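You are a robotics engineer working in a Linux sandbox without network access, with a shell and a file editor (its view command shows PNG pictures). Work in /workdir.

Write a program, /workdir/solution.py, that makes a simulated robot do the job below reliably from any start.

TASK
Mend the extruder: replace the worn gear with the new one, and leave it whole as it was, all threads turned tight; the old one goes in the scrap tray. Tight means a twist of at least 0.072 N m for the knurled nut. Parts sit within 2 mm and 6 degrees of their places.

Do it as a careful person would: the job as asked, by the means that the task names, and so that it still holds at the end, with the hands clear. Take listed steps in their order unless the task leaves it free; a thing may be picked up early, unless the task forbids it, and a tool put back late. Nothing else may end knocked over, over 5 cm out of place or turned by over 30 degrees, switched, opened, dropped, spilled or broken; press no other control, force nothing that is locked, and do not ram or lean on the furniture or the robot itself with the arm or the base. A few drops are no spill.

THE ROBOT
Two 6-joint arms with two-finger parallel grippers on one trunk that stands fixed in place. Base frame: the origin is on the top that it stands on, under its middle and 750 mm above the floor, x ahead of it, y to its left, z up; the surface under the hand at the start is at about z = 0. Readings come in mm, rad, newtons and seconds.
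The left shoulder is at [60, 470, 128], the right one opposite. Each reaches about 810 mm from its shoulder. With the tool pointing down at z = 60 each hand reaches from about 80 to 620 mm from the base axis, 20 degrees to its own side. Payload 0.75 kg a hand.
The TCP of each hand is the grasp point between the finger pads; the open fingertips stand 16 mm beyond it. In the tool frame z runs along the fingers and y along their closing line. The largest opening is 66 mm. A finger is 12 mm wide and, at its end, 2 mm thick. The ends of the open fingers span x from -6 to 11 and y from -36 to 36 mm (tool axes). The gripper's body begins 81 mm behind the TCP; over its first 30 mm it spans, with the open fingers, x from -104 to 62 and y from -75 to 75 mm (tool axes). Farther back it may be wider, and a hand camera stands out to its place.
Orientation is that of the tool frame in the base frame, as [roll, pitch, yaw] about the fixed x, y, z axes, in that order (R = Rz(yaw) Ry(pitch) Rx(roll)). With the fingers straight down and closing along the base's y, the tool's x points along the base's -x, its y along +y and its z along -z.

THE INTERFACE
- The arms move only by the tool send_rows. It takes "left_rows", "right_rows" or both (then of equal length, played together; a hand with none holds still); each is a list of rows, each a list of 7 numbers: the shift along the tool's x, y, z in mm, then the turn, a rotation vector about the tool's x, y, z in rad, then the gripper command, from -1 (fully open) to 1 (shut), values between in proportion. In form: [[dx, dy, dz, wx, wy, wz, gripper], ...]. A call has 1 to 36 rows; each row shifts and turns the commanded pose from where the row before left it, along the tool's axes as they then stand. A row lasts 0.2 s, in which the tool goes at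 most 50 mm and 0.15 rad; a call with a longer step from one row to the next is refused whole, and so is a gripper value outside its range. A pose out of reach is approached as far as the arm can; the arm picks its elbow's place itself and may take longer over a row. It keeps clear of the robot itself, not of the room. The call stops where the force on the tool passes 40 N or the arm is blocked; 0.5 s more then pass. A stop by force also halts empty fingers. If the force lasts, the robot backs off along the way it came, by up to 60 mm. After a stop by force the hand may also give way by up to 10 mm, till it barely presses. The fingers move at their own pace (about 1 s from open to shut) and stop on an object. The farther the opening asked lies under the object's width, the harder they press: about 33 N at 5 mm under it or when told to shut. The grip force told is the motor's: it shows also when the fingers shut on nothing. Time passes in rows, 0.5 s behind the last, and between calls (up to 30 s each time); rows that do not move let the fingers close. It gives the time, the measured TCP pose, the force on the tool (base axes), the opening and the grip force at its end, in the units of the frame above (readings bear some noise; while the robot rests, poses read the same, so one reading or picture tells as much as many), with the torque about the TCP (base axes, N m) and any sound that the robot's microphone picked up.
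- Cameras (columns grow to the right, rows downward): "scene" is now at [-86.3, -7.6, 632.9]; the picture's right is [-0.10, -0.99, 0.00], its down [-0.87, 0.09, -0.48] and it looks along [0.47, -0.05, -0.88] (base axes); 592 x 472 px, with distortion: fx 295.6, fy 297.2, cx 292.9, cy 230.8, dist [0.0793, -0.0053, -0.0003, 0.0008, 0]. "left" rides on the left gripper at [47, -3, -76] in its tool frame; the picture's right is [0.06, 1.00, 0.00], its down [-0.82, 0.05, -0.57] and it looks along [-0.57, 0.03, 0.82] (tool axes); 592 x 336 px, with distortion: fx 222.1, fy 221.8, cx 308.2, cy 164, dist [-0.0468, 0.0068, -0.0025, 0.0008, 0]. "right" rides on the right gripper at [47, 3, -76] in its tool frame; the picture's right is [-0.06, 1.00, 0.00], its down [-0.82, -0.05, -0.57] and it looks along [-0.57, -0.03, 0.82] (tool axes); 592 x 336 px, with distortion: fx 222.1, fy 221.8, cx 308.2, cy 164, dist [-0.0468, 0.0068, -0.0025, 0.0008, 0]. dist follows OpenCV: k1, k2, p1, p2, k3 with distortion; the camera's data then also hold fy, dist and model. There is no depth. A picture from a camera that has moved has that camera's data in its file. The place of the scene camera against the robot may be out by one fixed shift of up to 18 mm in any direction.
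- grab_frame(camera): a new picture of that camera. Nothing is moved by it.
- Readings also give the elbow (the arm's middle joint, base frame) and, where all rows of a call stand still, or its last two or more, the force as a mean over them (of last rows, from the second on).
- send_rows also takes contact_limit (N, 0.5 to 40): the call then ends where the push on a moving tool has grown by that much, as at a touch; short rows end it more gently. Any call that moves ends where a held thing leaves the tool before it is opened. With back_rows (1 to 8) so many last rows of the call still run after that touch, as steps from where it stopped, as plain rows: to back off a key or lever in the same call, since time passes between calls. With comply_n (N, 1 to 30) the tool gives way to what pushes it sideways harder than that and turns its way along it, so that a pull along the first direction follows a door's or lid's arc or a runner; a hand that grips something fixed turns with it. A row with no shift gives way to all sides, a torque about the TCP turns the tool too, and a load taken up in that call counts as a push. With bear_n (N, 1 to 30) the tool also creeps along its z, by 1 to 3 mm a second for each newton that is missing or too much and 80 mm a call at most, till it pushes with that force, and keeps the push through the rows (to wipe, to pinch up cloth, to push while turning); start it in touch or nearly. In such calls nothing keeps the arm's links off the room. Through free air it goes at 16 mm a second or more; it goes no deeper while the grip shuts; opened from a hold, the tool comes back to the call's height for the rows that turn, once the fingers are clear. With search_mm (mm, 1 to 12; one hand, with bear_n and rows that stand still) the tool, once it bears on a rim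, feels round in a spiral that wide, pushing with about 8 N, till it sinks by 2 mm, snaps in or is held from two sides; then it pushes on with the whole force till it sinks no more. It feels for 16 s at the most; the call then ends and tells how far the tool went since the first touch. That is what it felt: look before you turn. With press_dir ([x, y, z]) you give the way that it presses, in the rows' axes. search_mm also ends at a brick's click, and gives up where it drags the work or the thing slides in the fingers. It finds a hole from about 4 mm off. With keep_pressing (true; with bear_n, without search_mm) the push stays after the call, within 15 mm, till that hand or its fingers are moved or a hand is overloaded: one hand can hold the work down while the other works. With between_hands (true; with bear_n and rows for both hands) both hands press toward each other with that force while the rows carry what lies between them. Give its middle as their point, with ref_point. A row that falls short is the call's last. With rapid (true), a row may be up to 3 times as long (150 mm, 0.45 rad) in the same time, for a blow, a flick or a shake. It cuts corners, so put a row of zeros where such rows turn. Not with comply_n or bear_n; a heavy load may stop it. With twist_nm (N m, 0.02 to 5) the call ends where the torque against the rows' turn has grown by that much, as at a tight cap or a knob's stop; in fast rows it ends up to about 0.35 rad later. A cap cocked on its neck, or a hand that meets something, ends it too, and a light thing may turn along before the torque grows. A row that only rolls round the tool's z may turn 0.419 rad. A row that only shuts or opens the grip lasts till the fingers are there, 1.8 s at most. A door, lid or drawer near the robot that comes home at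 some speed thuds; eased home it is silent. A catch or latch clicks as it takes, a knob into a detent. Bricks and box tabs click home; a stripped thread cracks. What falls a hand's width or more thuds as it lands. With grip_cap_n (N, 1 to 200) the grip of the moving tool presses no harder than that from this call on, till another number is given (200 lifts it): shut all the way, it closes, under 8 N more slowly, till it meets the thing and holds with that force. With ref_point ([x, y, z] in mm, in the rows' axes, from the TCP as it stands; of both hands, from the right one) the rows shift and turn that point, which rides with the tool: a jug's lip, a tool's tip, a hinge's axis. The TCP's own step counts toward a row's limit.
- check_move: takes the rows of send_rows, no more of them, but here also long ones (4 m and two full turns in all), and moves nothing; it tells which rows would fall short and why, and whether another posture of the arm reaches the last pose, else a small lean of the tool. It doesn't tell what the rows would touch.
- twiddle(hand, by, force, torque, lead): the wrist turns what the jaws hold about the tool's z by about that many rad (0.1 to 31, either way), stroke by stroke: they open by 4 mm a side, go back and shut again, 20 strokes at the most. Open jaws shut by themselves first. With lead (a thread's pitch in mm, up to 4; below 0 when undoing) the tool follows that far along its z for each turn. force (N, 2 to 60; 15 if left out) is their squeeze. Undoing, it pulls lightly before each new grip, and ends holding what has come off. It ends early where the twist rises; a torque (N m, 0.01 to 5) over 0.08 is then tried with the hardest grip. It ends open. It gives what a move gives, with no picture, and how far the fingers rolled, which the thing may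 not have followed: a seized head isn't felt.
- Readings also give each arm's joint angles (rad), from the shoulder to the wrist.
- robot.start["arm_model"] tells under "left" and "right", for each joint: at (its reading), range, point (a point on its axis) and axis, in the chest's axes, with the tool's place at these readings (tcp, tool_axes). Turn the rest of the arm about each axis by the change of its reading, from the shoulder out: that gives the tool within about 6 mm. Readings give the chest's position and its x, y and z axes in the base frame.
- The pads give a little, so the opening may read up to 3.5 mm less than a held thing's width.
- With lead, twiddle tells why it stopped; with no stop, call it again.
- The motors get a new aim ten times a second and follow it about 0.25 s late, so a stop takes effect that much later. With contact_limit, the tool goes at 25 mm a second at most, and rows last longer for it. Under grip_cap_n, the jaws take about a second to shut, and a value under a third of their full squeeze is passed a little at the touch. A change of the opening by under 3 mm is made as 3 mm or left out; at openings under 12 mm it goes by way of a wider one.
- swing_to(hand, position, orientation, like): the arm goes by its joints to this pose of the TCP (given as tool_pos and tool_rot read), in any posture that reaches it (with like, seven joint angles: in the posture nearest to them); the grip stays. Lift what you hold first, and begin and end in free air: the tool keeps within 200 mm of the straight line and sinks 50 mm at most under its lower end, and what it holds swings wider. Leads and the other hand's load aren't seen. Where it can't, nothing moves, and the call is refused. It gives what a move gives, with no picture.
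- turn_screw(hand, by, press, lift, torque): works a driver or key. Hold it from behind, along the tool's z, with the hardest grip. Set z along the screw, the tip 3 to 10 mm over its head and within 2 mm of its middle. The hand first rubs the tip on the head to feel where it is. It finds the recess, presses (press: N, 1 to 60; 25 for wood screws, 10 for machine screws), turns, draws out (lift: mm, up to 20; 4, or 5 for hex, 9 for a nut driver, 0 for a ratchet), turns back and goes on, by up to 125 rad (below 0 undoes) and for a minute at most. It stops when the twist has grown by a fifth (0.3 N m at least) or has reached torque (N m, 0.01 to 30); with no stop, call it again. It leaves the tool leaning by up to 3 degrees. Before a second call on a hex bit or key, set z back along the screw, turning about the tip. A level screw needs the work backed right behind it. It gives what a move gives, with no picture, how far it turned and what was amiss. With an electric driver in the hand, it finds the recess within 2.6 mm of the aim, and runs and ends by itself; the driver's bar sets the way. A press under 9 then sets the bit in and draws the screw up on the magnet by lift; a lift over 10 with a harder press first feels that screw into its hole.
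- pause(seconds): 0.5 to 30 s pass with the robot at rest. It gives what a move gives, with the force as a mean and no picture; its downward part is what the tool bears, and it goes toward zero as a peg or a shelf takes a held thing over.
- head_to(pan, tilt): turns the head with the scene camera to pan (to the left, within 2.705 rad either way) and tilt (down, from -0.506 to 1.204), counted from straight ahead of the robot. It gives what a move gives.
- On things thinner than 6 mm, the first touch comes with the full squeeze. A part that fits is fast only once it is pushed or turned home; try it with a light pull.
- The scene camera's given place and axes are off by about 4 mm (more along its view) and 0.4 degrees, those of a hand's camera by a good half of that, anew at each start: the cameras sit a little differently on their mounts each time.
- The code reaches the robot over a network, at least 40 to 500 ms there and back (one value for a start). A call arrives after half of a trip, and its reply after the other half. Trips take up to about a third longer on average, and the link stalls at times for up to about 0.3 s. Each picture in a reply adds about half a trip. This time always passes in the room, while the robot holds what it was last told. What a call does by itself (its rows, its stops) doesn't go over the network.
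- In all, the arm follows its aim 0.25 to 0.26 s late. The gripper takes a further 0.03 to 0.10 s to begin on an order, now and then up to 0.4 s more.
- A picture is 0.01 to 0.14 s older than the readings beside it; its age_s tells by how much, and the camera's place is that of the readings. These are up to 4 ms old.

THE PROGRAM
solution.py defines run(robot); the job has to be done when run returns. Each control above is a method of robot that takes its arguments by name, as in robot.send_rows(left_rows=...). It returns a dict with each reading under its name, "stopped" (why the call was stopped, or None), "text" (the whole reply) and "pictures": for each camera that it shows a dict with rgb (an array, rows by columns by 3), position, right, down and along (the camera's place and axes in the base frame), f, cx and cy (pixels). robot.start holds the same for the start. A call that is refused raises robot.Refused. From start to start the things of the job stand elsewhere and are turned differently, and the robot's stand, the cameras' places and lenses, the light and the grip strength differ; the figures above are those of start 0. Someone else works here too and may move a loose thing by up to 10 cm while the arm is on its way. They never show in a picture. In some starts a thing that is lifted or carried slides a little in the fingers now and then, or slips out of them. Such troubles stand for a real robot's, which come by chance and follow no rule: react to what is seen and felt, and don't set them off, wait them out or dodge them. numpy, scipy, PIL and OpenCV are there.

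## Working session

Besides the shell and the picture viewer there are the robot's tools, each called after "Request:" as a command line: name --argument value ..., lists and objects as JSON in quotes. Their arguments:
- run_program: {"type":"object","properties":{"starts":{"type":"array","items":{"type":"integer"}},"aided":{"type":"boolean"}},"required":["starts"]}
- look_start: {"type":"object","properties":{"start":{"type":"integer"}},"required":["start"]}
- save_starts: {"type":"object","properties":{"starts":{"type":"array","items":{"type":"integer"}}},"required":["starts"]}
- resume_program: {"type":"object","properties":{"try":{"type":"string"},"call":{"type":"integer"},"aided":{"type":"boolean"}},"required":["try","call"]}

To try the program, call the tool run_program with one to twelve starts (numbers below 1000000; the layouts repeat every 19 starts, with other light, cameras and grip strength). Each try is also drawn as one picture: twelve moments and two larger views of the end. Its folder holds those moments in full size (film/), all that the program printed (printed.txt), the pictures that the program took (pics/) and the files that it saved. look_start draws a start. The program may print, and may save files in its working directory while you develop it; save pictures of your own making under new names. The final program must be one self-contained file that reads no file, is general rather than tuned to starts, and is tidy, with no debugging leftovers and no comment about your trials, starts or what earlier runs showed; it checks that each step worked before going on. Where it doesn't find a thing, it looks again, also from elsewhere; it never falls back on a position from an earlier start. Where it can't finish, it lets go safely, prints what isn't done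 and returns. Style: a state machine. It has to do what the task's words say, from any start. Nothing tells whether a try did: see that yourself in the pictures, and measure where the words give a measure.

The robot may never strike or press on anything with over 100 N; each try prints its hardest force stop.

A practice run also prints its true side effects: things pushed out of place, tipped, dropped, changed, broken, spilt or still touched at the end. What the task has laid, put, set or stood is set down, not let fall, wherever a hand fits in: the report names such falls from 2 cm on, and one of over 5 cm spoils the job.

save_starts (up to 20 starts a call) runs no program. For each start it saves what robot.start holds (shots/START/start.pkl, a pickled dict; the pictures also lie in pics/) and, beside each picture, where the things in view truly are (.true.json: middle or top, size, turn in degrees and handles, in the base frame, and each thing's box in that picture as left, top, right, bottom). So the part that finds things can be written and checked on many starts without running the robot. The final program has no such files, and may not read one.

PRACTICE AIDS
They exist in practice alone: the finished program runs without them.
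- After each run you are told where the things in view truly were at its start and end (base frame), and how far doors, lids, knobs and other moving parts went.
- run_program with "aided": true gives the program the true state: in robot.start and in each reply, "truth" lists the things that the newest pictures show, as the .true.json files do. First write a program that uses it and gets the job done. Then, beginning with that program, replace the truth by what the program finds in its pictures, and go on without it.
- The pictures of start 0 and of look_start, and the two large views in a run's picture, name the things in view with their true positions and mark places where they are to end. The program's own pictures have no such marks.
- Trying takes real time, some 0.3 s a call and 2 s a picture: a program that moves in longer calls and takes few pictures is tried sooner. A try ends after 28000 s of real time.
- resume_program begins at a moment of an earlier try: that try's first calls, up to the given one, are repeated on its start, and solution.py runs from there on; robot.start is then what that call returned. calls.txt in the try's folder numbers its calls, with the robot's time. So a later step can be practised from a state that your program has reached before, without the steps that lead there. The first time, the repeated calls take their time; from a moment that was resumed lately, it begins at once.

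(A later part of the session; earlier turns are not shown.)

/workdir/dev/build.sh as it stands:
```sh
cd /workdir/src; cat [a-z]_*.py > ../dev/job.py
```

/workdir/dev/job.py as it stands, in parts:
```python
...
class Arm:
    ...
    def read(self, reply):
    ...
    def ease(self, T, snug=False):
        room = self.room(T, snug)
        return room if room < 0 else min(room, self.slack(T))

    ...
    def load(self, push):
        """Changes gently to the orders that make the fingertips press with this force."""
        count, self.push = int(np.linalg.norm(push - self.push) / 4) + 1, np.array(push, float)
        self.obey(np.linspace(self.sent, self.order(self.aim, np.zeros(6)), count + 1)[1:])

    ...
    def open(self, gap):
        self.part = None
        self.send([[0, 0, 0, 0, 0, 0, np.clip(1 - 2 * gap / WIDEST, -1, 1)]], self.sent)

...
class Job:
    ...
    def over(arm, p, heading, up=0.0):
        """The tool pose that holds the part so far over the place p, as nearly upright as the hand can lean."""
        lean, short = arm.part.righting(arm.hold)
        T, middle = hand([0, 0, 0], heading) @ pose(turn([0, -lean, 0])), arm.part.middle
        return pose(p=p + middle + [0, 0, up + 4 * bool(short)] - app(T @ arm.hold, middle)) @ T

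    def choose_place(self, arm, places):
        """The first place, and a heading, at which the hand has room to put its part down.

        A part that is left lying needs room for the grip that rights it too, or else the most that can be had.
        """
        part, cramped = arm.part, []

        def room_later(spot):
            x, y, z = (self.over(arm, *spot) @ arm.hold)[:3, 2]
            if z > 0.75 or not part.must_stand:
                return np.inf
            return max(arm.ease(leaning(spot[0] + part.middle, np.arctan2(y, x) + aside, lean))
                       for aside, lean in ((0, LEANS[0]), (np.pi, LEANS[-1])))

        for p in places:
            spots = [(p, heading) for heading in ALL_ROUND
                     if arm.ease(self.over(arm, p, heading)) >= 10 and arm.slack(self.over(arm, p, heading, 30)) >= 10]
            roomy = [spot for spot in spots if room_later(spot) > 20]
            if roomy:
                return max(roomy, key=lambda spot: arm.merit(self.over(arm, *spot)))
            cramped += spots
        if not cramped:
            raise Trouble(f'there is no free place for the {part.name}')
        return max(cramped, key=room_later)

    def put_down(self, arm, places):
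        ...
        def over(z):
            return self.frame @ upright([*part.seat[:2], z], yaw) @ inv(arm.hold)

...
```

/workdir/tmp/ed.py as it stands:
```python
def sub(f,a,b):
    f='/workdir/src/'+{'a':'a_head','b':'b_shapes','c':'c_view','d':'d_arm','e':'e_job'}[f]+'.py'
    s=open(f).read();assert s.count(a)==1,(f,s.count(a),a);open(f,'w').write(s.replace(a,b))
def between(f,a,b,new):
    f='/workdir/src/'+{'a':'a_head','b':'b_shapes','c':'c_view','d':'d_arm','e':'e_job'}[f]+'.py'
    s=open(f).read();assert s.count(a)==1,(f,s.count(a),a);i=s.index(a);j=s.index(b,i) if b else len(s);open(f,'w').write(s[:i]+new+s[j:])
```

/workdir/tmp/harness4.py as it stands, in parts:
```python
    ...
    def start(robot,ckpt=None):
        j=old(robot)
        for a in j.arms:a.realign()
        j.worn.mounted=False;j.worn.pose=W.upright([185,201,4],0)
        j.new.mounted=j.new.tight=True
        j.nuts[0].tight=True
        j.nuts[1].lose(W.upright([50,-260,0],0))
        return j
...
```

```bash
cd /workdir; cmp solution.py tmp/solution_066.py && echo restored; ls -d runs/06[6-9]*; d=runs/068_start163; grep -E "STATE|Trouble|grip|put |recognise|Not done|Error|lift" $d/say.txt | cut -c1-250
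```

```text
restored
runs/066_start163
runs/068_start163
[2 1314s] STATE locate [('extruder', [153.0, -181.0, 46.0], -66.0, 0), ('extruder cover', [153.0, -181.0, 77.0], -66.0, 0), ('new gear', [153.0, -181.0, 63.0], -97.0, 0), ('knurled nut', [48.0, -275.0, 7.0], -159.0, 180), ('knurled nut', [173.0, -188
[4 1314s] STATE measure [('extruder', [153.0, -181.0, 46.0], -66.0, 0), ('extruder cover', [153.0, -181.0, 77.0], -66.0, 0), ('new gear', [153.0, -181.0, 63.0], -97.0, 0), ('knurled nut', [48.0, -275.0, 7.0], -159.0, 180), ('knurled nut', [173.0, -18
[28 1347s] STATE measure_tray [('extruder', [153.0, -181.0, 46.0], -66.0, 0), ('extruder cover', [153.0, -181.0, 77.0], -66.0, 0), ('new gear', [153.0, -181.0, 63.0], -97.0, 0), ('knurled nut', [48.0, -275.0, 7.0], -159.0, 180), ('knurled nut', [173.
[54 1383s] STATE search [('extruder', [153.0, -181.0, 46.0], -66.0, 0), ('extruder cover', [153.0, -181.0, 77.0], -66.0, 0), ('knurled nut', [48.0, -275.0, 7.0], -159.0, 180), ('knurled nut', [173.0, -188.0, 89.0], -146.0, 0), ('worn gear', [187.0, 2
[61 1392s]  recognise ['v18'] knurled nut (array([  45.59, -275.8 ,    7.35]), array([ 0., -0., -1.]), [np.float64(1.14)])
[71 1414s]  recognise ['v19', 'v20', 'v21'] knurled nut (array([  45.28, -275.48,    7.12]), array([ 0.,  0., -1.]), [np.float64(1.32), np.float64(1.19), np.float64(1.15)])
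[71 1414s] STATE rescue [('extruder', [153.0, -181.0, 46.0], -66.0, 0), ('extruder cover', [153.0, -181.0, 77.0], -66.0, 0), ('knurled nut', [48.0, -275.0, 7.0], -159.0, 180), ('knurled nut', [173.0, -188.0, 89.0], -146.0, 0), ('worn gear', [187.0, 2
[77 1429s]  grip [  39.68 -268.59   15.48] z [ 0.28 -0.41 -0.87] (18, 36) ease 26 righting [0.66 1.95] [('knurled nut', [48.0, -275.0, 7.0], -159.0, 180), ('knurled nut', [173.0, -188.0, 89.0], -146.0, 0)]
[100 1486s] Trouble in rescue: the right arm was stopped: it fell short
[100 1486s] STATE recover [('extruder', [153.0, -181.0, 46.0], -66.0, 0), ('extruder cover', [153.0, -181.0, 77.0], -66.0, 0), ('new gear', [153.0, -181.0, 63.0], -97.0, 0), ('knurled nut', [200.0, -317.0, 34.0], -169.0, 111), ('knurled nut', [173.0,
[125 1547s]  put [  75.33 -281.38   62.22] [-0.53  0.32 -0.78] [('extruder cover', [153.0, -181.0, 77.0], -66.0, 0), ('knurled nut', [52.0, -266.0, 9.0], -121.0, 90), ('knurled nut', [173.0, -188.0, 89.0], -146.0, 0), ('worn gear', [187.0, 200.0, 13.
[125 1547s] STATE search [('extruder', [153.0, -181.0, 46.0], -66.0, 0), ('extruder cover', [153.0, -181.0, 77.0], -66.0, 0), ('knurled nut', [52.0, -266.0, 9.0], -121.0, 90), ('knurled nut', [173.0, -188.0, 89.0], -146.0, 0), ('worn gear', [187.0, 2
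[132 1558s]  recognise ['v27'] knurled nut (array([  50.63, -266.72,    9.15]), array([ 0.85, -0.53,  0.  ]), [np.float64(0.99)])
[141 1577s]  recognise ['v28', 'v29', 'v30'] knurled nut (array([  49.34, -266.56,    9.36]), array([-0.86,  0.52,  0.  ]), [np.float64(0.93), np.float64(1.14), np.float64(1.05)])
[141 1577s] STATE rescue [('extruder', [153.0, -181.0, 46.0], -66.0, 0), ('extruder cover', [153.0, -181.0, 77.0], -66.0, 0), ('new gear', [153.0, -181.0, 63.0], -97.0, 0), ('knurled nut', [52.0, -266.0, 9.0], -121.0, 90), ('knurled nut', [173.0, -18
[147 1588s]  grip [  43.79 -261.54   14.39] z [ 0.42 -0.27 -0.87] (18, 36) ease 41 righting [0.66 0.38] [('knurled nut', [52.0, -266.0, 9.0], -121.0, 90), ('knurled nut', [173.0, -188.0, 89.0], -146.0, 0)]
[179 1634s]  put [162.84 -19.03  56.74] [-0.54 -0.31 -0.78] [('extruder cover', [153.0, -181.0, 77.0], -66.0, 0), ('knurled nut', [140.0, -28.0, 7.0], -50.0, 0), ('knurled nut', [173.0, -188.0, 89.0], -146.0, 0), ('worn gear', [187.0, 200.0, 13.0], -
[179 1634s] STATE search [('extruder', [153.0, -181.0, 46.0], -66.0, 0), ('extruder cover', [153.0, -181.0, 77.0], -66.0, 0), ('knurled nut', [140.0, -28.0, 7.0], -50.0, 0), ('knurled nut', [173.0, -188.0, 89.0], -146.0, 0), ('worn gear', [187.0, 200
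[186 1649s]  recognise ['v34'] knurled nut (array([139.33, -30.31,   7.13]), array([-0.,  0.,  1.]), [np.float64(1.39)])
[195 1668s]  recognise ['v35', 'v36', 'v37'] knurled nut (array([138.81, -29.83,   7.51]), array([0., 0., 1.]), [np.float64(1.3), np.float64(1.33), np.float64(1.37)])
[195 1668s] STATE fit_nut [('extruder', [153.0, -181.0, 46.0], -66.0, 0), ('extruder cover', [153.0, -181.0, 77.0], -66.0, 0), ('knurled nut', [140.0, -28.0, 7.0], -50.0, 0), ('knurled nut', [173.0, -188.0, 89.0], -146.0, 0), ('worn gear', [187.0, 20
[200 1683s]  grip [140.93 -30.65  21.41] z [ 0.  0. -1.] (18, 36) ease 33 righting [0. 0.] [('knurled nut', [140.0, -28.0, 7.0], -50.0, 0), ('knurled nut', [173.0, -188.0, 89.0], -146.0, 0)]
[247 1746s] STATE screw_down [('extruder', [151.0, -181.0, 46.0], -64.0, 0), ('extruder cover', [151.0, -181.0, 77.0], -64.0, 0), ('knurled nut', [130.0, -174.0, 93.0], -120.0, 0), ('knurled nut', [172.0, -188.0, 89.0], -143.0, 0), ('worn gear', [187
[342 1915s] STATE check [('extruder', [150.0, -182.0, 46.0], -62.0, 0), ('extruder cover', [150.0, -182.0, 77.0], -62.0, 0), ('knurled nut', [129.0, -175.0, 89.0], 121.0, 0), ('knurled nut', [171.0, -188.0, 89.0], -142.0, 0), ('worn gear', [187.0, 20
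[346 1923s]  lift knurled nut -0.1226112115216722 [(0.86, array([-0.01,  0.01, -0.12]))]
[349 1926s]  lift knurled nut 0.06252374435901231 [(0.98, array([0.01, 0.01, 0.06]))]
```

```bash
cd /workdir/tmp; python3 - <<'EOF'
import pickle,numpy as np
C=pickle.load(open('/workdir/runs/068_start163/calls.pkl','rb'))
for n,k,kw,r in C[90:104]:
    print(n,k,len(kw.get('right_rows',[])),r.get('right_tool_pos'),r.get('right_joint angles'),r.get('right_contact_force'),r.get('stopped'))
    if 'reach' in r.get('text',''):print('   ',r['text'][:500])
S=pickle.load(open('/workdir/shots/163/start.pkl','rb'));print(S['arm_model']['right']['range'])
EOF
```

```text
91 send_rows 2 [32.3, -263.5, 18.3] [1.841, 0.129, 0.0, 2.285, -0.154, 1.21, -0.353] [0.1, 0.9, -2.8] None
92 send_rows 2 [32.2, -263.6, 21.0] [1.841, 0.12, 0.0, 2.285, -0.15, 1.218, -0.361] [-1.3, 0.0, -2.0] None
93 send_rows 2 [31.6, -263.8, 24.3] [1.841, 0.11, 0.0, 2.281, -0.148, 1.23, -0.363] [0.0, -0.6, -1.8] None
94 send_rows 2 [32.1, -264.0, 39.8] [1.841, 0.068, 0.0, 2.267, -0.147, 1.285, -0.372] [0.4, 0.5, -2.9] None
95 send_rows 36 [209.2, -352.0, 98.1] [0.304, -0.529, 0.0, 2.553, 0.391, 1.107, -1.827] [0.5, 1.1, 2.3] None
96 send_rows 4 [204.8, -322.8, 55.8] [0.157, -0.3, 0.0, 2.69, 0.829, 0.986, -2.358] [0.7, 1.2, 1.0] None
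97 pause 0 [204.7, -322.2, 54.7] [0.157, -0.295, 0.0, 2.693, 0.836, 0.983, -2.363] [0.0, 1.2, 0.9] None
98 grab_frame 0 None None None None
99 send_rows 6 [203.8, -322.2, 45.8] [0.157, -0.264, 0.0, 2.71, 0.866, 0.946, -2.409] [-0.4, -0.4, 2.3] None
    time: 1484.3
left_tool_pos: [189.4, 344.0, 200.5]
left_tool_rot: [-3.141, 0.005, 2.454]
left_contact_force: [-0.1, -0.1, -0.1]
left_moment: [0.02, 0.01, 0.03]
left_finger_gap: 65.8
left_finger_force: 0.0
left_joint angles: [0.773, -0.6, 0.0, 2.201, 0.0, 1.536, 0.084]
left_elbow: [-25.9, 554.1, 409.0]
right_tool_pos: [203.8, -322.2, 45.8]
right_tool_rot: [-3.009, 0.656, -1.147]
right_contact_force: [-0.4, -0.4, 2.3]
right_moment: [-0.02, 0.02, 0.01]
right_finger_gap: 16.2
right_finger_force: 33.2
100 pause 0 [203.5, -322.2, 45.7] [0.157, -0.262, 0.0, 2.712, 0.866, 0.946, -2.409] [-0.1, -0.2, 2.4] None
101 send_rows 1 [203.2, -321.1, 46.7] [0.159, -0.26, 0.0, 2.709, 0.867, 0.955, -2.412] [-0.4, -0.6, -2.5] None
102 send_rows 7 [195.2, -317.9, 139.4] [0.815, -0.506, 0.0, 2.347, 0.031, 1.262, -1.161] [-1.4, -1.2, -1.6] None
103 send_rows 0 [196.2, -318.3, 140.5] [0.817, -0.501, 0.0, 2.34, 0.023, 1.269, -1.157] [-0.8, -1.9, -2.0] None
104 send_rows 0 [196.3, -318.2, 140.7] [0.817, -0.501, 0.0, 2.34, 0.023, 1.269, -1.157] [-0.6, -2.2, -1.4] None
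[[-3.05433, 3.05433], [-1.81514, 1.22173], [0.0, 0.0], [0.03491, 3.10669], [-3.05433, 3.05433], [-1.8326, 2.19911], [-3.05433, 3.05433]]
```

```bash
cd /workdir/tmp; python3 - <<'EOF'
import pickle,numpy as np,glob
C=pickle.load(open('/workdir/runs/068_start163/calls.pkl','rb'))
print(C[98][3]['text'][-520:])
# how far has the elbow been bent in leaning poses that were reached, and where did moves fall short
from scipy.spatial.transform import Rotation as Ro
ok=[];bad=[]
for f in glob.glob('/workdir/runs/0[3-6]*/calls.pkl'):
    try:C=pickle.load(open(f,'rb'))
    except Exception:continue
    for n,k,kw,r in C:
        for s in('left','right'):
            if s+'_rows' in kw and Ro.from_euler('xyz',r[s+'_tool_rot']).as_matrix()[2,2]>-.95:
                (bad if 'out of reach' in r['text'] else ok).append((r[s+'_joint angles'][3],f.split('/')[-2],s,r[s+'_joint angles']))
print(len(ok),len(bad));print(np.histogram([o[0] for o in ok],np.arange(2,3.01,.1))[0]);print(*sorted(bad)[::-1][:8],sep='\n');print(*sorted(ok)[::-1][:5],sep='\n')
EOF
```

```text
.3]
right_moment: [-0.02, 0.02, 0.01]
right_finger_gap: 16.2
right_finger_force: 33.2
right_joint angles: [0.157, -0.264, 0.0, 2.71, 0.866, 0.946, -2.409]
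right_elbow: [39.9, -472.9, 433.1]
right hand out of reach, approached as far as the arm can: row 2 (row 2: the arm would meet the robot's body; short by 7.0 mm and 0.0 rad)
right joints allow a turn about the tool's z of: [2.269, 0.0]
chest position: [0.1, -0.0, 128.0]
chest axes: [[1.0, 0.0, 0.0], [0.0, 1.0, 0.0], [0.0, 0.0, 1.0]]
head pan, tilt: [0.204, 1.201]
3877 24
[140 151 142  78  35  48  28  12   4   0]
(2.71, '068_start163', 'right', [0.157, -0.264, 0.0, 2.71, 0.866, 0.946, -2.409])
(2.585, '040_start44', 'right', [2.496, -0.068, 0.0, 2.585, -0.539, 1.162, 2.592])
(1.745, '039_start17', 'left', [1.599, -0.496, 0.0, 1.745, -0.735, 2.192, 0.058])
(1.717, '044_start82', 'left', [1.349, 0.621, 0.0, 1.717, 2.103, 0.668, -2.48])
(1.717, '044_start82', 'left', [1.349, 0.621, 0.0, 1.717, 2.103, 0.668, -2.48])
(1.717, '044_start82', 'left', [1.349, 0.621, 0.0, 1.717, 2.103, 0.668, -2.482])
(1.717, '044_start82', 'left', [1.349, 0.621, 0.0, 1.717, 2.103, 0.668, -2.482])
(1.717, '044_start82', 'left', [1.349, 0.621, 0.0, 1.717, 2.103, 0.668, -2.482])
(2.847, '038_start1', 'right', [2.056, 0.105, 0.0, 2.847, -2.149, 1.175, 2.96])
(2.845, '038_start1', 'right', [2.053, 0.099, 0.0, 2.845, -2.15, 1.168, 2.953])
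(2.834, '038_start1', 'right', [1.555, 0.093, 0.0, 2.834, -2.686, 1.103, 3.042])
(2.833, '038_start1', 'right', [1.555, 0.087, 0.0, 2.833, -2.672, 1.101, 3.042])
(2.74, '068_start163', 'right', [0.988, -0.166, 0.0, 2.74, 0.965, 0.848, -2.508])
```

```bash
cd /workdir/tmp; cat > e2.py <<'EOF'
from ed import *
sub('e','''        return max(cramped, key=room_later)
''','''        return max(cramped, key=lambda spot: room_later(spot) + 2 * min(arm.ease(self.over(arm, *spot)), 25))
''')
sub('e','''        A part that is left lying needs room for the grip that rights it too, or else the most that can be had.
''','''        A part that is left lying should have room for the grip that rights it too; failing that, the roomiest will do.
''')
EOF
python3 e2.py; cd ..; sh dev/build.sh; cd tmp; python3 smoke.py; timeout 500 python3 chain.py
```

```text
undefined set()
attrs set()
unused {'run', '__init__'}
long lines []
(0, [176, -222], ['r112@156,-50 r22@156,-42', 'r112@164,-50 r22@156,-42', 'r90@164,-50 r22@156,-42'])
(1, [219, -204], ['r112@76,-106 r22@148,-18', 'r112@76,-106 r22@148,-18', 'r90@76,-106 r22@148,-18'])
(2, [175, -199], ['r112@180,-42 r22@188,-50', 'r112@180,-42 r22@188,-50', 'r90@188,-50 r22@188,-50'])
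(3, [260, -199], ['r112@116,-66 r22@156,-42', 'r112@116,-66 r22@156,-42', 'r90@156,-42 r22@156,-42'])
(4, [57, -227], ['r112@180,-58 r22@100,-106', 'r112@180,-58 r22@100,-106', 'r90@180,-58 r90@100,-106 r22@100,-106'])
(5, [207, -201], ['r112@52,-122 r22@132,30', 'r112@52,-122 r22@132,30', 'r22@132,30'])
(6, [85, -156], ['r112@196,-314 r22@132,30', 'r112@196,-314 r22@132,30', 'r22@132,30'])
(7, [141, -188], ['r112@180,-34 r22@116,70', 'r112@180,-50 r90@116,70 l22@116,70', 'r22@116,70'])
(8, [202, -160], ['r112@156,-10 r22@140,-10', 'r112@116,-66 r22@140,-10', 'r90@140,-10 r90@140,-10 r90@140,-10 r90@140,-10 r22@140,-10'])
(9, [87, -131], ['r112@204,-282 r22@124,54', 'r112@92,-266 r22@124,54', 'r90@204,-282 r22@124,54'])
(10, [209, -227], ['r112@148,-66 r90@148,-66 r22@148,-66', 'r112@148,-66 r22@148,-66', 'r90@148,-66 r22@148,-66'])
(11, [148, -181], ['r112@44,-266 r22@124,54', 'r112@44,-266 r22@124,54', 'r22@124,54'])
(12, [214, -233], ['r112@108,-98 r22@108,-98', 'r112@108,-98 r22@108,-98', 'r22@108,-98'])
(13, [74, -214], ['r112@116,-66 r22@124,54', 'r112@116,-66 r22@124,54', 'r22@124,54'])
(14, [170, -193], ['r112@108,-74 r22@116,70', 'r112@116,-66 r22@116,70', 'the hand cannot get at the knurled nut'])
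(15, [241, -182], ['r112@124,-74 r22@132,-26', 'r112@124,-74 r22@132,-26', 'r22@132,-26'])
(16, [194, -203], ['r112@148,-58 r22@132,-58', 'r112@148,-58 r22@132,-58', 'r90@132,-58 r22@132,-58'])
(17, [125, -239], ['r112@116,-66 r22@116,-66', 'r112@116,-66 r22@116,-66', 'r22@116,-66'])
(18, [127, -178], ['r112@180,-2 r90@116,78 l22@108,78', 'r112@180,-2 r22@116,78', 'r90@116,78 l22@108,78'])
```

```bash
cd /workdir; cp dev/job.py solution.py; cp dev/job.py tmp/solution_069.py; sed -n 1,32p solution.py; grep -n '#\|"""' solution.py | sed -n '3,400p' | sed 's/^\([0-9]*\):.*\(#.*\)/\1 \2/; s/  */ /g' | cut -c1-135 | grep -i -E "start|tri(al|es)|run|earlier|seen|test|debug|todo|layout|showed" ; grep -n "open(\|pickle\|truth\|imwrite\|imread\|print(" solution.py | grep -v "arm.open\|\.open(\|def open"; python3 -c "import ast;ast.parse(open('solution.py').read());print('ok')"
```

```text
"""Mends the extruder: the worn gear is swapped for the new one and goes in the scrap tray.

The job is a state machine (class Job). Each state looks, acts, checks the outcome and names
the next state. Things are found by fitting small solid models to the edges in a picture.
Lengths are in mm, angles in rad, and a pose is a 4 x 4 matrix in the base frame.
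"""
from collections import Counter
from contextlib import suppress

import cv2
import numpy as np
from scipy.optimize import least_squares
from scipy.spatial import ConvexHull
from scipy.spatial.transform import Rotation


class Trouble(Exception):
    """A step did not work out; the state that it belongs to may be tried again."""


class Slipped(Trouble):
    """The part has left the fingers."""


# ---------------------------------------------------------------- poses

def turn(vector):
    return Rotation.from_rotvec(vector).as_matrix()


def rotvec(R):
    return Rotation.from_matrix(R).as_rotvec()
109: """Points on the edges as seen from eye, and the edges' directions there."""
325: """The points on the bench where a small thing has come since an earlier view from the same place."""
336: """Points on the bench, how far the bare bench or tray floor runs on round each, and which are on the tray."""
451: """How strongly the colour changes from one side of each pixel to the other; 0 where that is not seen."""
636: """At the start and after any stop, an arm aims at the place where it is."""
998 # the likeness at which a small part counts as seen
2074: """Runs a state. Returns the next one, or None when the job has ended."""
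2048:        print('Not done:', '; '.join(goal for goal, is_met in goals.items() if not is_met))
2082:            print(f'Trouble in {name}: {trouble}')
ok
```

Request:
run_program --starts '[172,173,174,175,176,177,178,179,180,181,182,183]'

```text
start 172: the program ran to its end; ended at 1340 s after 951 calls; force stops 0; side effects: none; picture: runs/069_start172/film.png
truly, at the start (base frame, mm): extruder middle [201.0, -206.0, 46.0], turned -53.0 degrees; extruder cover middle [201.0, -206.0, 77.0], turned -53.0 degrees; new gear middle [211.0, 49.0, 13.0], turned -80.0 degrees; knurled nut middle [180.0, -204.0, 89.0], turned -53.0 degrees; knurled nut middle [223.0, -209.0, 89.0], turned -53.0 degrees; scrap top [214.0, 175.0, 4.0], turned -76.0 degrees; soldering iron middle [325.0, -440.0, 39.0], turned -90.0 degrees; soldering station power switch middle [457.0, -422.0, 68.0], turned to -7.0 degrees (shut -7.0, open 7.0); cell charger test button middle [330.0, 440.0, 25.0], slid to -0.0 (shut 0.0, open 3.0); cell charger middle [400.0, 440.0, 17.0], turned -90.0 degrees; iron rest middle [300.0, -440.0, 24.0], turned -90.0 degrees; bench power supply volts dial middle [399.0, 272.0, 75.0], turned to 0.0 degrees (shut 0.0, open 180.0); tip cleaner middle [440.0, -550.0, 20.0], turned -90.0 degrees; soldering iron cord middle [306.0, -378.0, 6.0]; leaflet middle [376.0, -215.0, 169.0], turned -90.0 degrees; reflow hot plate start button middle [252.0, 575.0, 28.0], slid to -0.0 (shut 0.0, open 3.0)
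truly, at the end (base frame, mm): extruder middle [199.0, -205.0, 46.0], turned -53.0 degrees; extruder cover middle [199.0, -205.0, 77.0], turned -53.0 degrees; knurled nut middle [178.0, -202.0, 89.0], turned -140.0 degrees; knurled nut middle [221.0, -208.0, 89.0], turned 159.0 degrees; worn gear middle [214.0, 174.0, 13.0], turned -148.0 degrees; scrap top [214.0, 175.0, 4.0], turned -76.0 degrees; battery cell middle [220.0, 325.0, 9.0], turned 0.0 degrees; battery cell middle [210.0, 290.0, 9.0], turned 0.0 degrees; pasted board middle [225.0, 400.0, 6.0], turned -86.0 degrees; soldering iron middle [325.0, -440.0, 39.0], turned -90.0 degrees; leaflet middle [376.0, -215.0, 169.0], turned -90.0 degrees; soldering iron cord middle [306.0, -378.0, 6.0]; test fan middle [319.0, 240.0, 42.0], turned to 0.0 degrees (shut 0.0, open 360.0); iron rest middle [300.0, -440.0, 24.0], turned -90.0 degrees; cell charger test button middle [330.0, 440.0, 25.0], slid to -0.0 (shut 0.0, open 3.0); scrap tray middle [214.0, 175.0, 10.0], turned -76.0 degrees
truly, parts that move: soldering station power switch turns from -7 (shut) to 7 (open) degrees: -7 at the start, -7 to -7 on the way, -7 at the end; cell charger test button slides from 0 (shut) to 3 (open) mm: -0 at the start, -0 to -0 on the way, -0 at the end; bench power supply volts dial turns from 0 (shut) to 180 (open) degrees: 0 at the start, 0 to 0 on the way, 0 at the end; reflow hot plate start button slides from 0 (shut) to 3 (open) mm: -0 at the start, -0 to -0 on the way, -0 at the end; bench power supply power switch turns from -7 (shut) to 7 (open) degrees: -7 at the start, -7 to -7 on the way, -7 at the end; test fan turns from 0 (shut) to 360 (open) degrees: 0 at the start, 0 to 0 on the way, 0 at the end;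 bench power supply output button slides from 0 (shut) to 3 (open) mm: -0 at the start, -0 to -0 on the way, -0 at the end; insert press knob slides from 0 (shut) to 75 (open) mm: -0 at the start, -0 to -0 on the way, -0 at the end

start 173: the program ran to its end; ended at 1428 s after 1057 calls; force stops 0; side effects: none; picture: runs/069_start173/film.png
truly, at the start (base frame, mm): extruder middle [178.0, -190.0, 46.0], turned -140.0 degrees; extruder cover middle [178.0, -190.0, 77.0], turned -140.0 degrees; new gear middle [188.0, 47.0, 13.0], turned -83.0 degrees; knurled nut middle [180.0, -168.0, 89.0], turned -140.0 degrees; knurled nut middle [177.0, -211.0, 89.0], turned -140.0 degrees; scrap top [207.0, 167.0, 4.0], turned -89.0 degrees; cell charger test button middle [330.0, 440.0, 25.0], slid to -0.0 (shut 0.0, open 3.0); cell charger middle [400.0, 440.0, 17.0], turned -90.0 degrees; bench power supply volts dial middle [399.0, 272.0, 75.0], turned to 0.0 degrees (shut 0.0, open 180.0); reflow hot plate start button middle [252.0, 575.0, 28.0], slid to -0.0 (shut 0.0, open 3.0); bench power supply power switch middle [403.0, 290.0, 28.0], turned to -7.0 degrees (shut -7.0, open 7.0); rough bracket middle [220.0, 520.0, 21.0], turned -90.0 degrees; pasted board middle [225.0, 400.0, 6.0], turned -86.0 degrees; leaflet middle [376.0, -215.0, 169.0], turned -90.0 degrees; test fan middle [319.0, 240.0, 42.0], turned to 0.0 degrees (shut 0.0, open 360.0); bench power supply output button middle [405.0, 198.0, 85.0], slid to -0.0 (shut 0.0, open 3.0)
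truly, at the end (base frame, mm): extruder middle [178.0, -190.0, 46.0], turned -150.0 degrees; extruder cover middle [178.0, -190.0, 77.0], turned -150.0 degrees; knurled nut middle [183.0, -168.0, 89.0], turned 171.0 degrees; knurled nut middle [172.0, -211.0, 89.0], turned 128.0 degrees; worn gear middle [208.0, 169.0, 13.0], turned -95.0 degrees; scrap top [207.0, 167.0, 4.0], turned -89.0 degrees; battery cell middle [220.0, 325.0, 9.0], turned 0.0 degrees; battery cell middle [210.0, 290.0, 9.0], turned 0.0 degrees; pasted board middle [225.0, 400.0, 6.0], turned -86.0 degrees; soldering iron middle [325.0, -440.0, 39.0], turned -90.0 degrees; test fan middle [319.0, 240.0, 42.0], turned to 0.0 degrees (shut 0.0, open 360.0); soldering iron cord middle [306.0, -378.0, 6.0]; leaflet middle [376.0, -215.0, 169.0], turned -90.0 degrees; iron rest middle [300.0, -440.0, 24.0], turned -90.0 degrees; cell charger test button middle [330.0, 440.0, 25.0], slid to -0.0 (shut 0.0, open 3.0); bench power supply volts dial middle [399.0, 272.0, 75.0], turned to 0.0 degrees (shut 0.0, open 180.0)
truly, parts that move: cell charger test button slides from 0 (shut) to 3 (open) mm: -0 at the start, -0 to -0 on the way, -0 at the end; bench power supply volts dial turns from 0 (shut) to 180 (open) degrees: 0 at the start, 0 to 0 on the way, 0 at the end; reflow hot plate start button slides from 0 (shut) to 3 (open) mm: -0 at the start, -0 to -0 on the way, -0 at the end; bench power supply power switch turns from -7 (shut) to 7 (open) degrees: -7 at the start, -7 to -7 on the way, -7 at the end; test fan turns from 0 (shut) to 360 (open) degrees: 0 at the start, 0 to 0 on the way, 0 at the end; bench power supply output button slides from 0 (shut) to 3 (open) mm: -0 at the start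, -0 to -0 on the way, -0 at the end; insert press knob slides from 0 (shut) to 75 (open) mm: -0 at the start, -0 to -0 on the way, -0 at the end; heat insert press power switch turns from -7 (shut) to 7 (open) degrees: -7 at the start, -7 to -7 on the way, -7 at the end
Trouble in take_off_gear: the worn gear has slipped out

start 174: the program ran to its end; ended at 1946 s after 1357 calls; force stops 0; side effects: none; picture: runs/069_start174/film.png
truly, at the start (base frame, mm): extruder middle [251.0, -205.0, 46.0], turned -88.0 degrees; extruder cover middle [251.0, -205.0, 77.0], turned -88.0 degrees; new gear middle [210.0, 122.0, 13.0], turned -82.0 degrees; knurled nut middle [235.0, -190.0, 89.0], turned -88.0 degrees; knurled nut middle [267.0, -220.0, 89.0], turned -88.0 degrees; scrap top [206.0, 264.0, 4.0], turned -73.0 degrees; bench power supply volts dial middle [399.0, 372.0, 75.0], turned to 0.0 degrees (shut 0.0, open 180.0); bench power supply power switch middle [403.0, 390.0, 28.0], turned to -7.0 degrees (shut -7.0, open 7.0); cell charger test button middle [330.0, 540.0, 25.0], slid to -0.0 (shut 0.0, open 3.0); cell charger middle [400.0, 540.0, 17.0], turned -90.0 degrees; bench power supply output button middle [405.0, 298.0, 85.0], slid to -0.0 (shut 0.0, open 3.0); test fan middle [319.0, 340.0, 42.0], turned to 0.0 degrees (shut 0.0, open 360.0); leaflet middle [376.0, -115.0, 169.0], turned -90.0 degrees; pasted board middle [225.0, 500.0, 6.0], turned -86.0 degrees; battery cell middle [220.0, 425.0, 9.0], turned 0.0 degrees; battery cell middle [210.0, 390.0, 9.0], turned 0.0 degrees
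truly, at the end (base frame, mm): extruder middle [255.0, -212.0, 46.0], turned -112.0 degrees; extruder cover middle [255.0, -212.0, 77.0], turned -112.0 degrees; knurled nut middle [247.0, -192.0, 89.0], turned 81.0 degrees; knurled nut middle [264.0, -232.0, 89.0], turned -63.0 degrees; worn gear middle [207.0, 262.0, 13.0], turned -123.0 degrees; scrap top [206.0, 264.0, 4.0], turned -73.0 degrees; soldering iron middle [325.0, -340.0, 39.0], turned -90.0 degrees; battery cell middle [210.0, 390.0, 9.0], turned 0.0 degrees; test fan middle [319.0, 340.0, 42.0], turned to 0.0 degrees (shut 0.0, open 360.0); scrap tray middle [206.0, 264.0, 10.0], turned -73.0 degrees; battery cell middle [220.0, 425.0, 9.0], turned 0.0 degrees; iron rest middle [300.0, -340.0, 24.0], turned -90.0 degrees; soldering iron cord middle [304.0, -283.0, 6.0]; bench power supply volts dial middle [399.0, 372.0, 75.0], turned to 0.0 degrees (shut 0.0, open 180.0); bench power supply output button middle [405.0, 298.0, 85.0], slid to -0.0 (shut 0.0, open 3.0); pasted board middle [225.0, 500.0, 6.0], turned -86.0 degrees
truly, parts that move: bench power supply volts dial turns from 0 (shut) to 180 (open) degrees: 0 at the start, 0 to 0 on the way, 0 at the end; bench power supply power switch turns from -7 (shut) to 7 (open) degrees: -7 at the start, -7 to -7 on the way, -7 at the end; cell charger test button slides from 0 (shut) to 3 (open) mm: -0 at the start, -0 to -0 on the way, -0 at the end; bench power supply output button slides from 0 (shut) to 3 (open) mm: -0 at the start, -0 to -0 on the way, -0 at the end; test fan turns from 0 (shut) to 360 (open) degrees: 0 at the start, 0 to 0 on the way, 0 at the end; insert press knob slides from 0 (shut) to 75 (open) mm: -0 at the start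, -0 to -0 on the way, -0 at the end; heat insert press power switch turns from -7 (shut) to 7 (open) degrees: -7 at the start, -7 to -7 on the way, -7 at the end; fume extractor power switch turns from -7 (shut) to 7 (open) degrees: -7 at the start, -7 to -7 on the way, -7 at the end
Trouble in take_off_nut: the knurled nut has slipped out

start 175: the program ran to its end; ended at 1539 s after 904 calls; force stops 0; side effects: none; picture: runs/069_start175/film.png
truly, at the start (base frame, mm): extruder middle [48.0, -234.0, 46.0], turned -87.0 degrees; extruder cover middle [48.0, -234.0, 77.0], turned -87.0 degrees; new gear middle [201.0, 40.0, 13.0], turned -103.0 degrees; knurled nut middle [32.0, -219.0, 89.0], turned -87.0 degrees; knurled nut middle [65.0, -248.0, 89.0], turned -87.0 degrees; scrap top [233.0, 211.0, 4.0], turned -88.0 degrees; leaflet middle [376.0, -215.0, 169.0], turned -90.0 degrees; soldering iron middle [325.0, -440.0, 39.0], turned -90.0 degrees; cell charger test button middle [330.0, 440.0, 25.0], slid to -0.0 (shut 0.0, open 3.0); cell charger middle [400.0, 440.0, 17.0], turned -90.0 degrees; soldering iron cord middle [306.0, -378.0, 6.0]; iron rest middle [300.0, -440.0, 24.0], turned -90.0 degrees; bench power supply volts dial middle [399.0, 272.0, 75.0], turned to 0.0 degrees (shut 0.0, open 180.0); reflow hot plate start button middle [252.0, 575.0, 28.0], slid to -0.0 (shut 0.0, open 3.0); bench power supply power switch middle [403.0, 290.0, 28.0], turned to -7.0 degrees (shut -7.0, open 7.0); rough bracket middle [220.0, 520.0, 21.0], turned -90.0 degrees
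truly, at the end (base frame, mm): extruder middle [49.0, -229.0, 46.0], turned -93.0 degrees; extruder cover middle [49.0, -228.0, 77.0], turned -92.0 degrees; knurled nut middle [34.0, -212.0, 89.0], turned -25.0 degrees; knurled nut middle [64.0, -245.0, 89.0], turned 58.0 degrees; worn gear middle [234.0, 210.0, 13.0], turned 49.0 degrees; scrap top [234.0, 211.0, 4.0], turned -88.0 degrees; battery cell middle [220.0, 325.0, 9.0], turned 0.0 degrees; battery cell middle [210.0, 290.0, 9.0], turned 0.0 degrees; soldering iron middle [325.0, -440.0, 39.0], turned -90.0 degrees; pasted board middle [225.0, 400.0, 6.0], turned -86.0 degrees; leaflet middle [376.0, -215.0, 169.0], turned -90.0 degrees; soldering iron cord middle [306.0, -378.0, 6.0]; test fan middle [319.0, 240.0, 42.0], turned to 0.0 degrees (shut 0.0, open 360.0); iron rest middle [300.0, -440.0, 24.0], turned -90.0 degrees; scrap tray middle [234.0, 211.0, 10.0], turned -88.0 degrees; cell charger test button middle [330.0, 440.0, 25.0], slid to -0.0 (shut 0.0, open 3.0)
truly, parts that move: cell charger test button slides from 0 (shut) to 3 (open) mm: -0 at the start, -0 to -0 on the way, -0 at the end; bench power supply volts dial turns from 0 (shut) to 180 (open) degrees: 0 at the start, 0 to 0 on the way, 0 at the end; reflow hot plate start button slides from 0 (shut) to 3 (open) mm: -0 at the start, -0 to -0 on the way, -0 at the end; bench power supply power switch turns from -7 (shut) to 7 (open) degrees: -7 at the start, -7 to -7 on the way, -7 at the end; test fan turns from 0 (shut) to 360 (open) degrees: 0 at the start, 0 to 0 on the way, 0 at the end; bench power supply output button slides from 0 (shut) to 3 (open) mm: -0 at the start, -0 to -0 on the way, -0 at the end; insert press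 knob slides from 0 (shut) to 75 (open) mm: -0 at the start, -0 to -0 on the way, -0 at the end; fume extractor power switch turns from -7 (shut) to 7 (open) degrees: -7 at the start, -7 to -7 on the way, -7 at the end
Trouble in fit_cover: the cover is not where it was

start 176: the program ran to its end; ended at 1355 s after 978 calls; force stops 0; side effects: none; picture: runs/069_start176/film.png
truly, at the start (base frame, mm): extruder middle [210.0, -201.0, 46.0], turned -134.0 degrees; extruder cover middle [210.0, -201.0, 77.0], turned -134.0 degrees; new gear middle [227.0, 23.0, 13.0], turned -97.0 degrees; knurled nut middle [210.0, -179.0, 89.0], turned -134.0 degrees; knurled nut middle [211.0, -223.0, 89.0], turned -134.0 degrees; scrap top [232.0, 138.0, 4.0], turned -90.0 degrees; cell charger test button middle [330.0, 440.0, 25.0], slid to -0.0 (shut 0.0, open 3.0); cell charger middle [400.0, 440.0, 17.0], turned -90.0 degrees; bench power supply volts dial middle [399.0, 272.0, 75.0], turned to 0.0 degrees (shut 0.0, open 180.0); reflow hot plate start button middle [252.0, 575.0, 28.0], slid to -0.0 (shut 0.0, open 3.0); bench power supply power switch middle [403.0, 290.0, 28.0], turned to -7.0 degrees (shut -7.0, open 7.0); rough bracket middle [220.0, 520.0, 21.0], turned -90.0 degrees; pasted board middle [225.0, 400.0, 6.0], turned -86.0 degrees; leaflet middle [376.0, -215.0, 169.0], turned -90.0 degrees; soldering iron middle [325.0, -440.0, 39.0], turned -90.0 degrees; test fan middle [319.0, 240.0, 42.0], turned to 0.0 degrees (shut 0.0, open 360.0)
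truly, at the end (base frame, mm): extruder middle [210.0, -207.0, 46.0], turned -131.0 degrees; extruder cover middle [211.0, -207.0, 77.0], turned -131.0 degrees; knurled nut middle [209.0, -185.0, 89.0], turned -63.0 degrees; knurled nut middle [212.0, -229.0, 89.0], turned 175.0 degrees; worn gear middle [226.0, 137.0, 13.0], turned 127.0 degrees; scrap top [232.0, 138.0, 4.0], turned -90.0 degrees; battery cell middle [220.0, 325.0, 9.0], turned 0.0 degrees; battery cell middle [210.0, 290.0, 9.0], turned 0.0 degrees; soldering iron middle [325.0, -440.0, 39.0], turned -90.0 degrees; pasted board middle [225.0, 400.0, 6.0], turned -86.0 degrees; leaflet middle [376.0, -215.0, 169.0], turned -90.0 degrees; soldering iron cord middle [306.0, -378.0, 6.0]; test fan middle [319.0, 240.0, 42.0], turned to 0.0 degrees (shut 0.0, open 360.0); iron rest middle [300.0, -440.0, 24.0], turned -90.0 degrees; bench power supply volts dial middle [399.0, 272.0, 75.0], turned to 0.0 degrees (shut 0.0, open 180.0); rough bracket middle [220.0, 520.0, 21.0], turned -90.0 degrees
truly, parts that move: cell charger test button slides from 0 (shut) to 3 (open) mm: -0 at the start, -0 to -0 on the way, -0 at the end; bench power supply volts dial turns from 0 (shut) to 180 (open) degrees: 0 at the start, 0 to 0 on the way, 0 at the end; reflow hot plate start button slides from 0 (shut) to 3 (open) mm: -0 at the start, -0 to -0 on the way, -0 at the end; bench power supply power switch turns from -7 (shut) to 7 (open) degrees: -7 at the start, -7 to -7 on the way, -7 at the end; test fan turns from 0 (shut) to 360 (open) degrees: 0 at the start, 0 to 0 on the way, 0 at the end; bench power supply output button slides from 0 (shut) to 3 (open) mm: -0 at the start, -0 to -0 on the way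, -0 at the end; insert press knob slides from 0 (shut) to 75 (open) mm: -0 at the start, -0 to -0 on the way, -0 at the end
Trouble in fit_cover: the cover has slipped out

start 177: the program ran to its end; ended at 1341 s after 946 calls; force stops 0; side effects: none; picture: runs/069_start177/film.png
truly, at the start (base frame, mm): extruder middle [95.0, -159.0, 46.0], turned -140.0 degrees; extruder cover middle [95.0, -159.0, 77.0], turned -140.0 degrees; new gear middle [234.0, 55.0, 13.0], turned -95.0 degrees; knurled nut middle [97.0, -137.0, 89.0], turned -140.0 degrees; knurled nut middle [93.0, -181.0, 89.0], turned -140.0 degrees; scrap top [181.0, 197.0, 4.0], turned -109.0 degrees; soldering station power switch middle [457.0, -422.0, 68.0], turned to -7.0 degrees (shut -7.0, open 7.0); soldering iron middle [325.0, -440.0, 39.0], turned -90.0 degrees; cell charger test button middle [330.0, 440.0, 25.0], slid to -0.0 (shut 0.0, open 3.0); cell charger middle [400.0, 440.0, 17.0], turned -90.0 degrees; leaflet middle [376.0, -215.0, 169.0], turned -90.0 degrees; bench power supply volts dial middle [399.0, 272.0, 75.0], turned to 0.0 degrees (shut 0.0, open 180.0); iron rest middle [300.0, -440.0, 24.0], turned -90.0 degrees; soldering iron cord middle [306.0, -378.0, 6.0]; tip cleaner middle [440.0, -550.0, 20.0], turned -90.0 degrees; reflow hot plate start button middle [252.0, 575.0, 28.0], slid to -0.0 (shut 0.0, open 3.0)
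truly, at the end (base frame, mm): extruder middle [95.0, -157.0, 46.0], turned -137.0 degrees; extruder cover middle [95.0, -157.0, 77.0], turned -137.0 degrees; knurled nut middle [95.0, -135.0, 89.0], turned -168.0 degrees; knurled nut middle [94.0, -179.0, 89.0], turned 126.0 degrees; worn gear middle [182.0, 196.0, 13.0], turned 144.0 degrees; scrap top [181.0, 197.0, 4.0], turned -109.0 degrees; battery cell middle [220.0, 325.0, 9.0], turned 0.0 degrees; battery cell middle [210.0, 290.0, 9.0], turned 0.0 degrees; pasted board middle [225.0, 400.0, 6.0], turned -86.0 degrees; soldering iron middle [325.0, -440.0, 39.0], turned -90.0 degrees; leaflet middle [376.0, -215.0, 169.0], turned -90.0 degrees; test fan middle [319.0, 240.0, 42.0], turned to 0.0 degrees (shut 0.0, open 360.0); soldering iron cord middle [306.0, -378.0, 6.0]; cell charger test button middle [330.0, 440.0, 25.0], slid to -0.0 (shut 0.0, open 3.0); scrap tray middle [181.0, 197.0, 10.0], turned -109.0 degrees; iron rest middle [300.0, -440.0, 24.0], turned -90.0 degrees
truly, parts that move: soldering station power switch turns from -7 (shut) to 7 (open) degrees: -7 at the start, -7 to -7 on the way, -7 at the end; cell charger test button slides from 0 (shut) to 3 (open) mm: -0 at the start, -0 to -0 on the way, -0 at the end; bench power supply volts dial turns from 0 (shut) to 180 (open) degrees: 0 at the start, 0 to 0 on the way, 0 at the end; reflow hot plate start button slides from 0 (shut) to 3 (open) mm: -0 at the start, -0 to -0 on the way, -0 at the end; bench power supply power switch turns from -7 (shut) to 7 (open) degrees: -7 at the start, -7 to -7 on the way, -7 at the end; test fan turns from 0 (shut) to 360 (open) degrees: 0 at the start, 0 to 0 on the way, 0 at the end; bench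 power supply output button slides from 0 (shut) to 3 (open) mm: -0 at the start, -0 to -0 on the way, -0 at the end; insert press knob slides from 0 (shut) to 75 (open) mm: -0 at the start, -0 to -0 on the way, -0 at the end

start 178: the program ran to its end; ended at 1515 s after 901 calls; force stops 0; side effects: none; picture: runs/069_start178/film.png
truly, at the start (base frame, mm): extruder middle [146.0, -182.0, 46.0], turned -36.0 degrees; extruder cover middle [146.0, -182.0, 77.0], turned -36.0 degrees; new gear middle [210.0, 41.0, 13.0], turned -102.0 degrees; knurled nut middle [124.0, -185.0, 89.0], turned -36.0 degrees; knurled nut middle [168.0, -178.0, 89.0], turned -36.0 degrees; scrap top [223.0, 176.0, 4.0], turned -85.0 degrees; cell charger test button middle [330.0, 440.0, 25.0], slid to -0.0 (shut 0.0, open 3.0); cell charger middle [400.0, 440.0, 17.0], turned -90.0 degrees; bench power supply volts dial middle [399.0, 272.0, 75.0], turned to 0.0 degrees (shut 0.0, open 180.0); reflow hot plate start button middle [252.0, 575.0, 28.0], slid to -0.0 (shut 0.0, open 3.0); leaflet middle [376.0, -215.0, 169.0], turned -90.0 degrees; bench power supply power switch middle [403.0, 290.0, 28.0], turned to -7.0 degrees (shut -7.0, open 7.0); rough bracket middle [220.0, 520.0, 21.0], turned -90.0 degrees; pasted board middle [225.0, 400.0, 6.0], turned -86.0 degrees; test fan middle [319.0, 240.0, 42.0], turned to 0.0 degrees (shut 0.0, open 360.0); soldering iron middle [325.0, -440.0, 39.0], turned -90.0 degrees
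truly, at the end (base frame, mm): extruder middle [144.0, -185.0, 46.0], turned -22.0 degrees; extruder cover middle [144.0, -185.0, 77.0], turned -23.0 degrees; knurled nut middle [124.0, -194.0, 89.0], turned 73.0 degrees; knurled nut middle [164.0, -176.0, 89.0], turned -43.0 degrees; worn gear middle [225.0, 173.0, 13.0], turned -70.0 degrees; scrap top [224.0, 176.0, 4.0], turned -85.0 degrees; battery cell middle [220.0, 325.0, 9.0], turned 0.0 degrees; battery cell middle [210.0, 290.0, 9.0], turned 0.0 degrees; pasted board middle [225.0, 400.0, 6.0], turned -86.0 degrees; soldering iron middle [325.0, -440.0, 39.0], turned -90.0 degrees; test fan middle [319.0, 240.0, 42.0], turned to 0.0 degrees (shut 0.0, open 360.0); leaflet middle [376.0, -215.0, 169.0], turned -90.0 degrees; soldering iron cord middle [306.0, -378.0, 6.0]; iron rest middle [300.0, -440.0, 24.0], turned -90.0 degrees; cell charger test button middle [330.0, 440.0, 25.0], slid to -0.0 (shut 0.0, open 3.0); bench power supply volts dial middle [399.0, 272.0, 75.0], turned to 0.0 degrees (shut 0.0, open 180.0)
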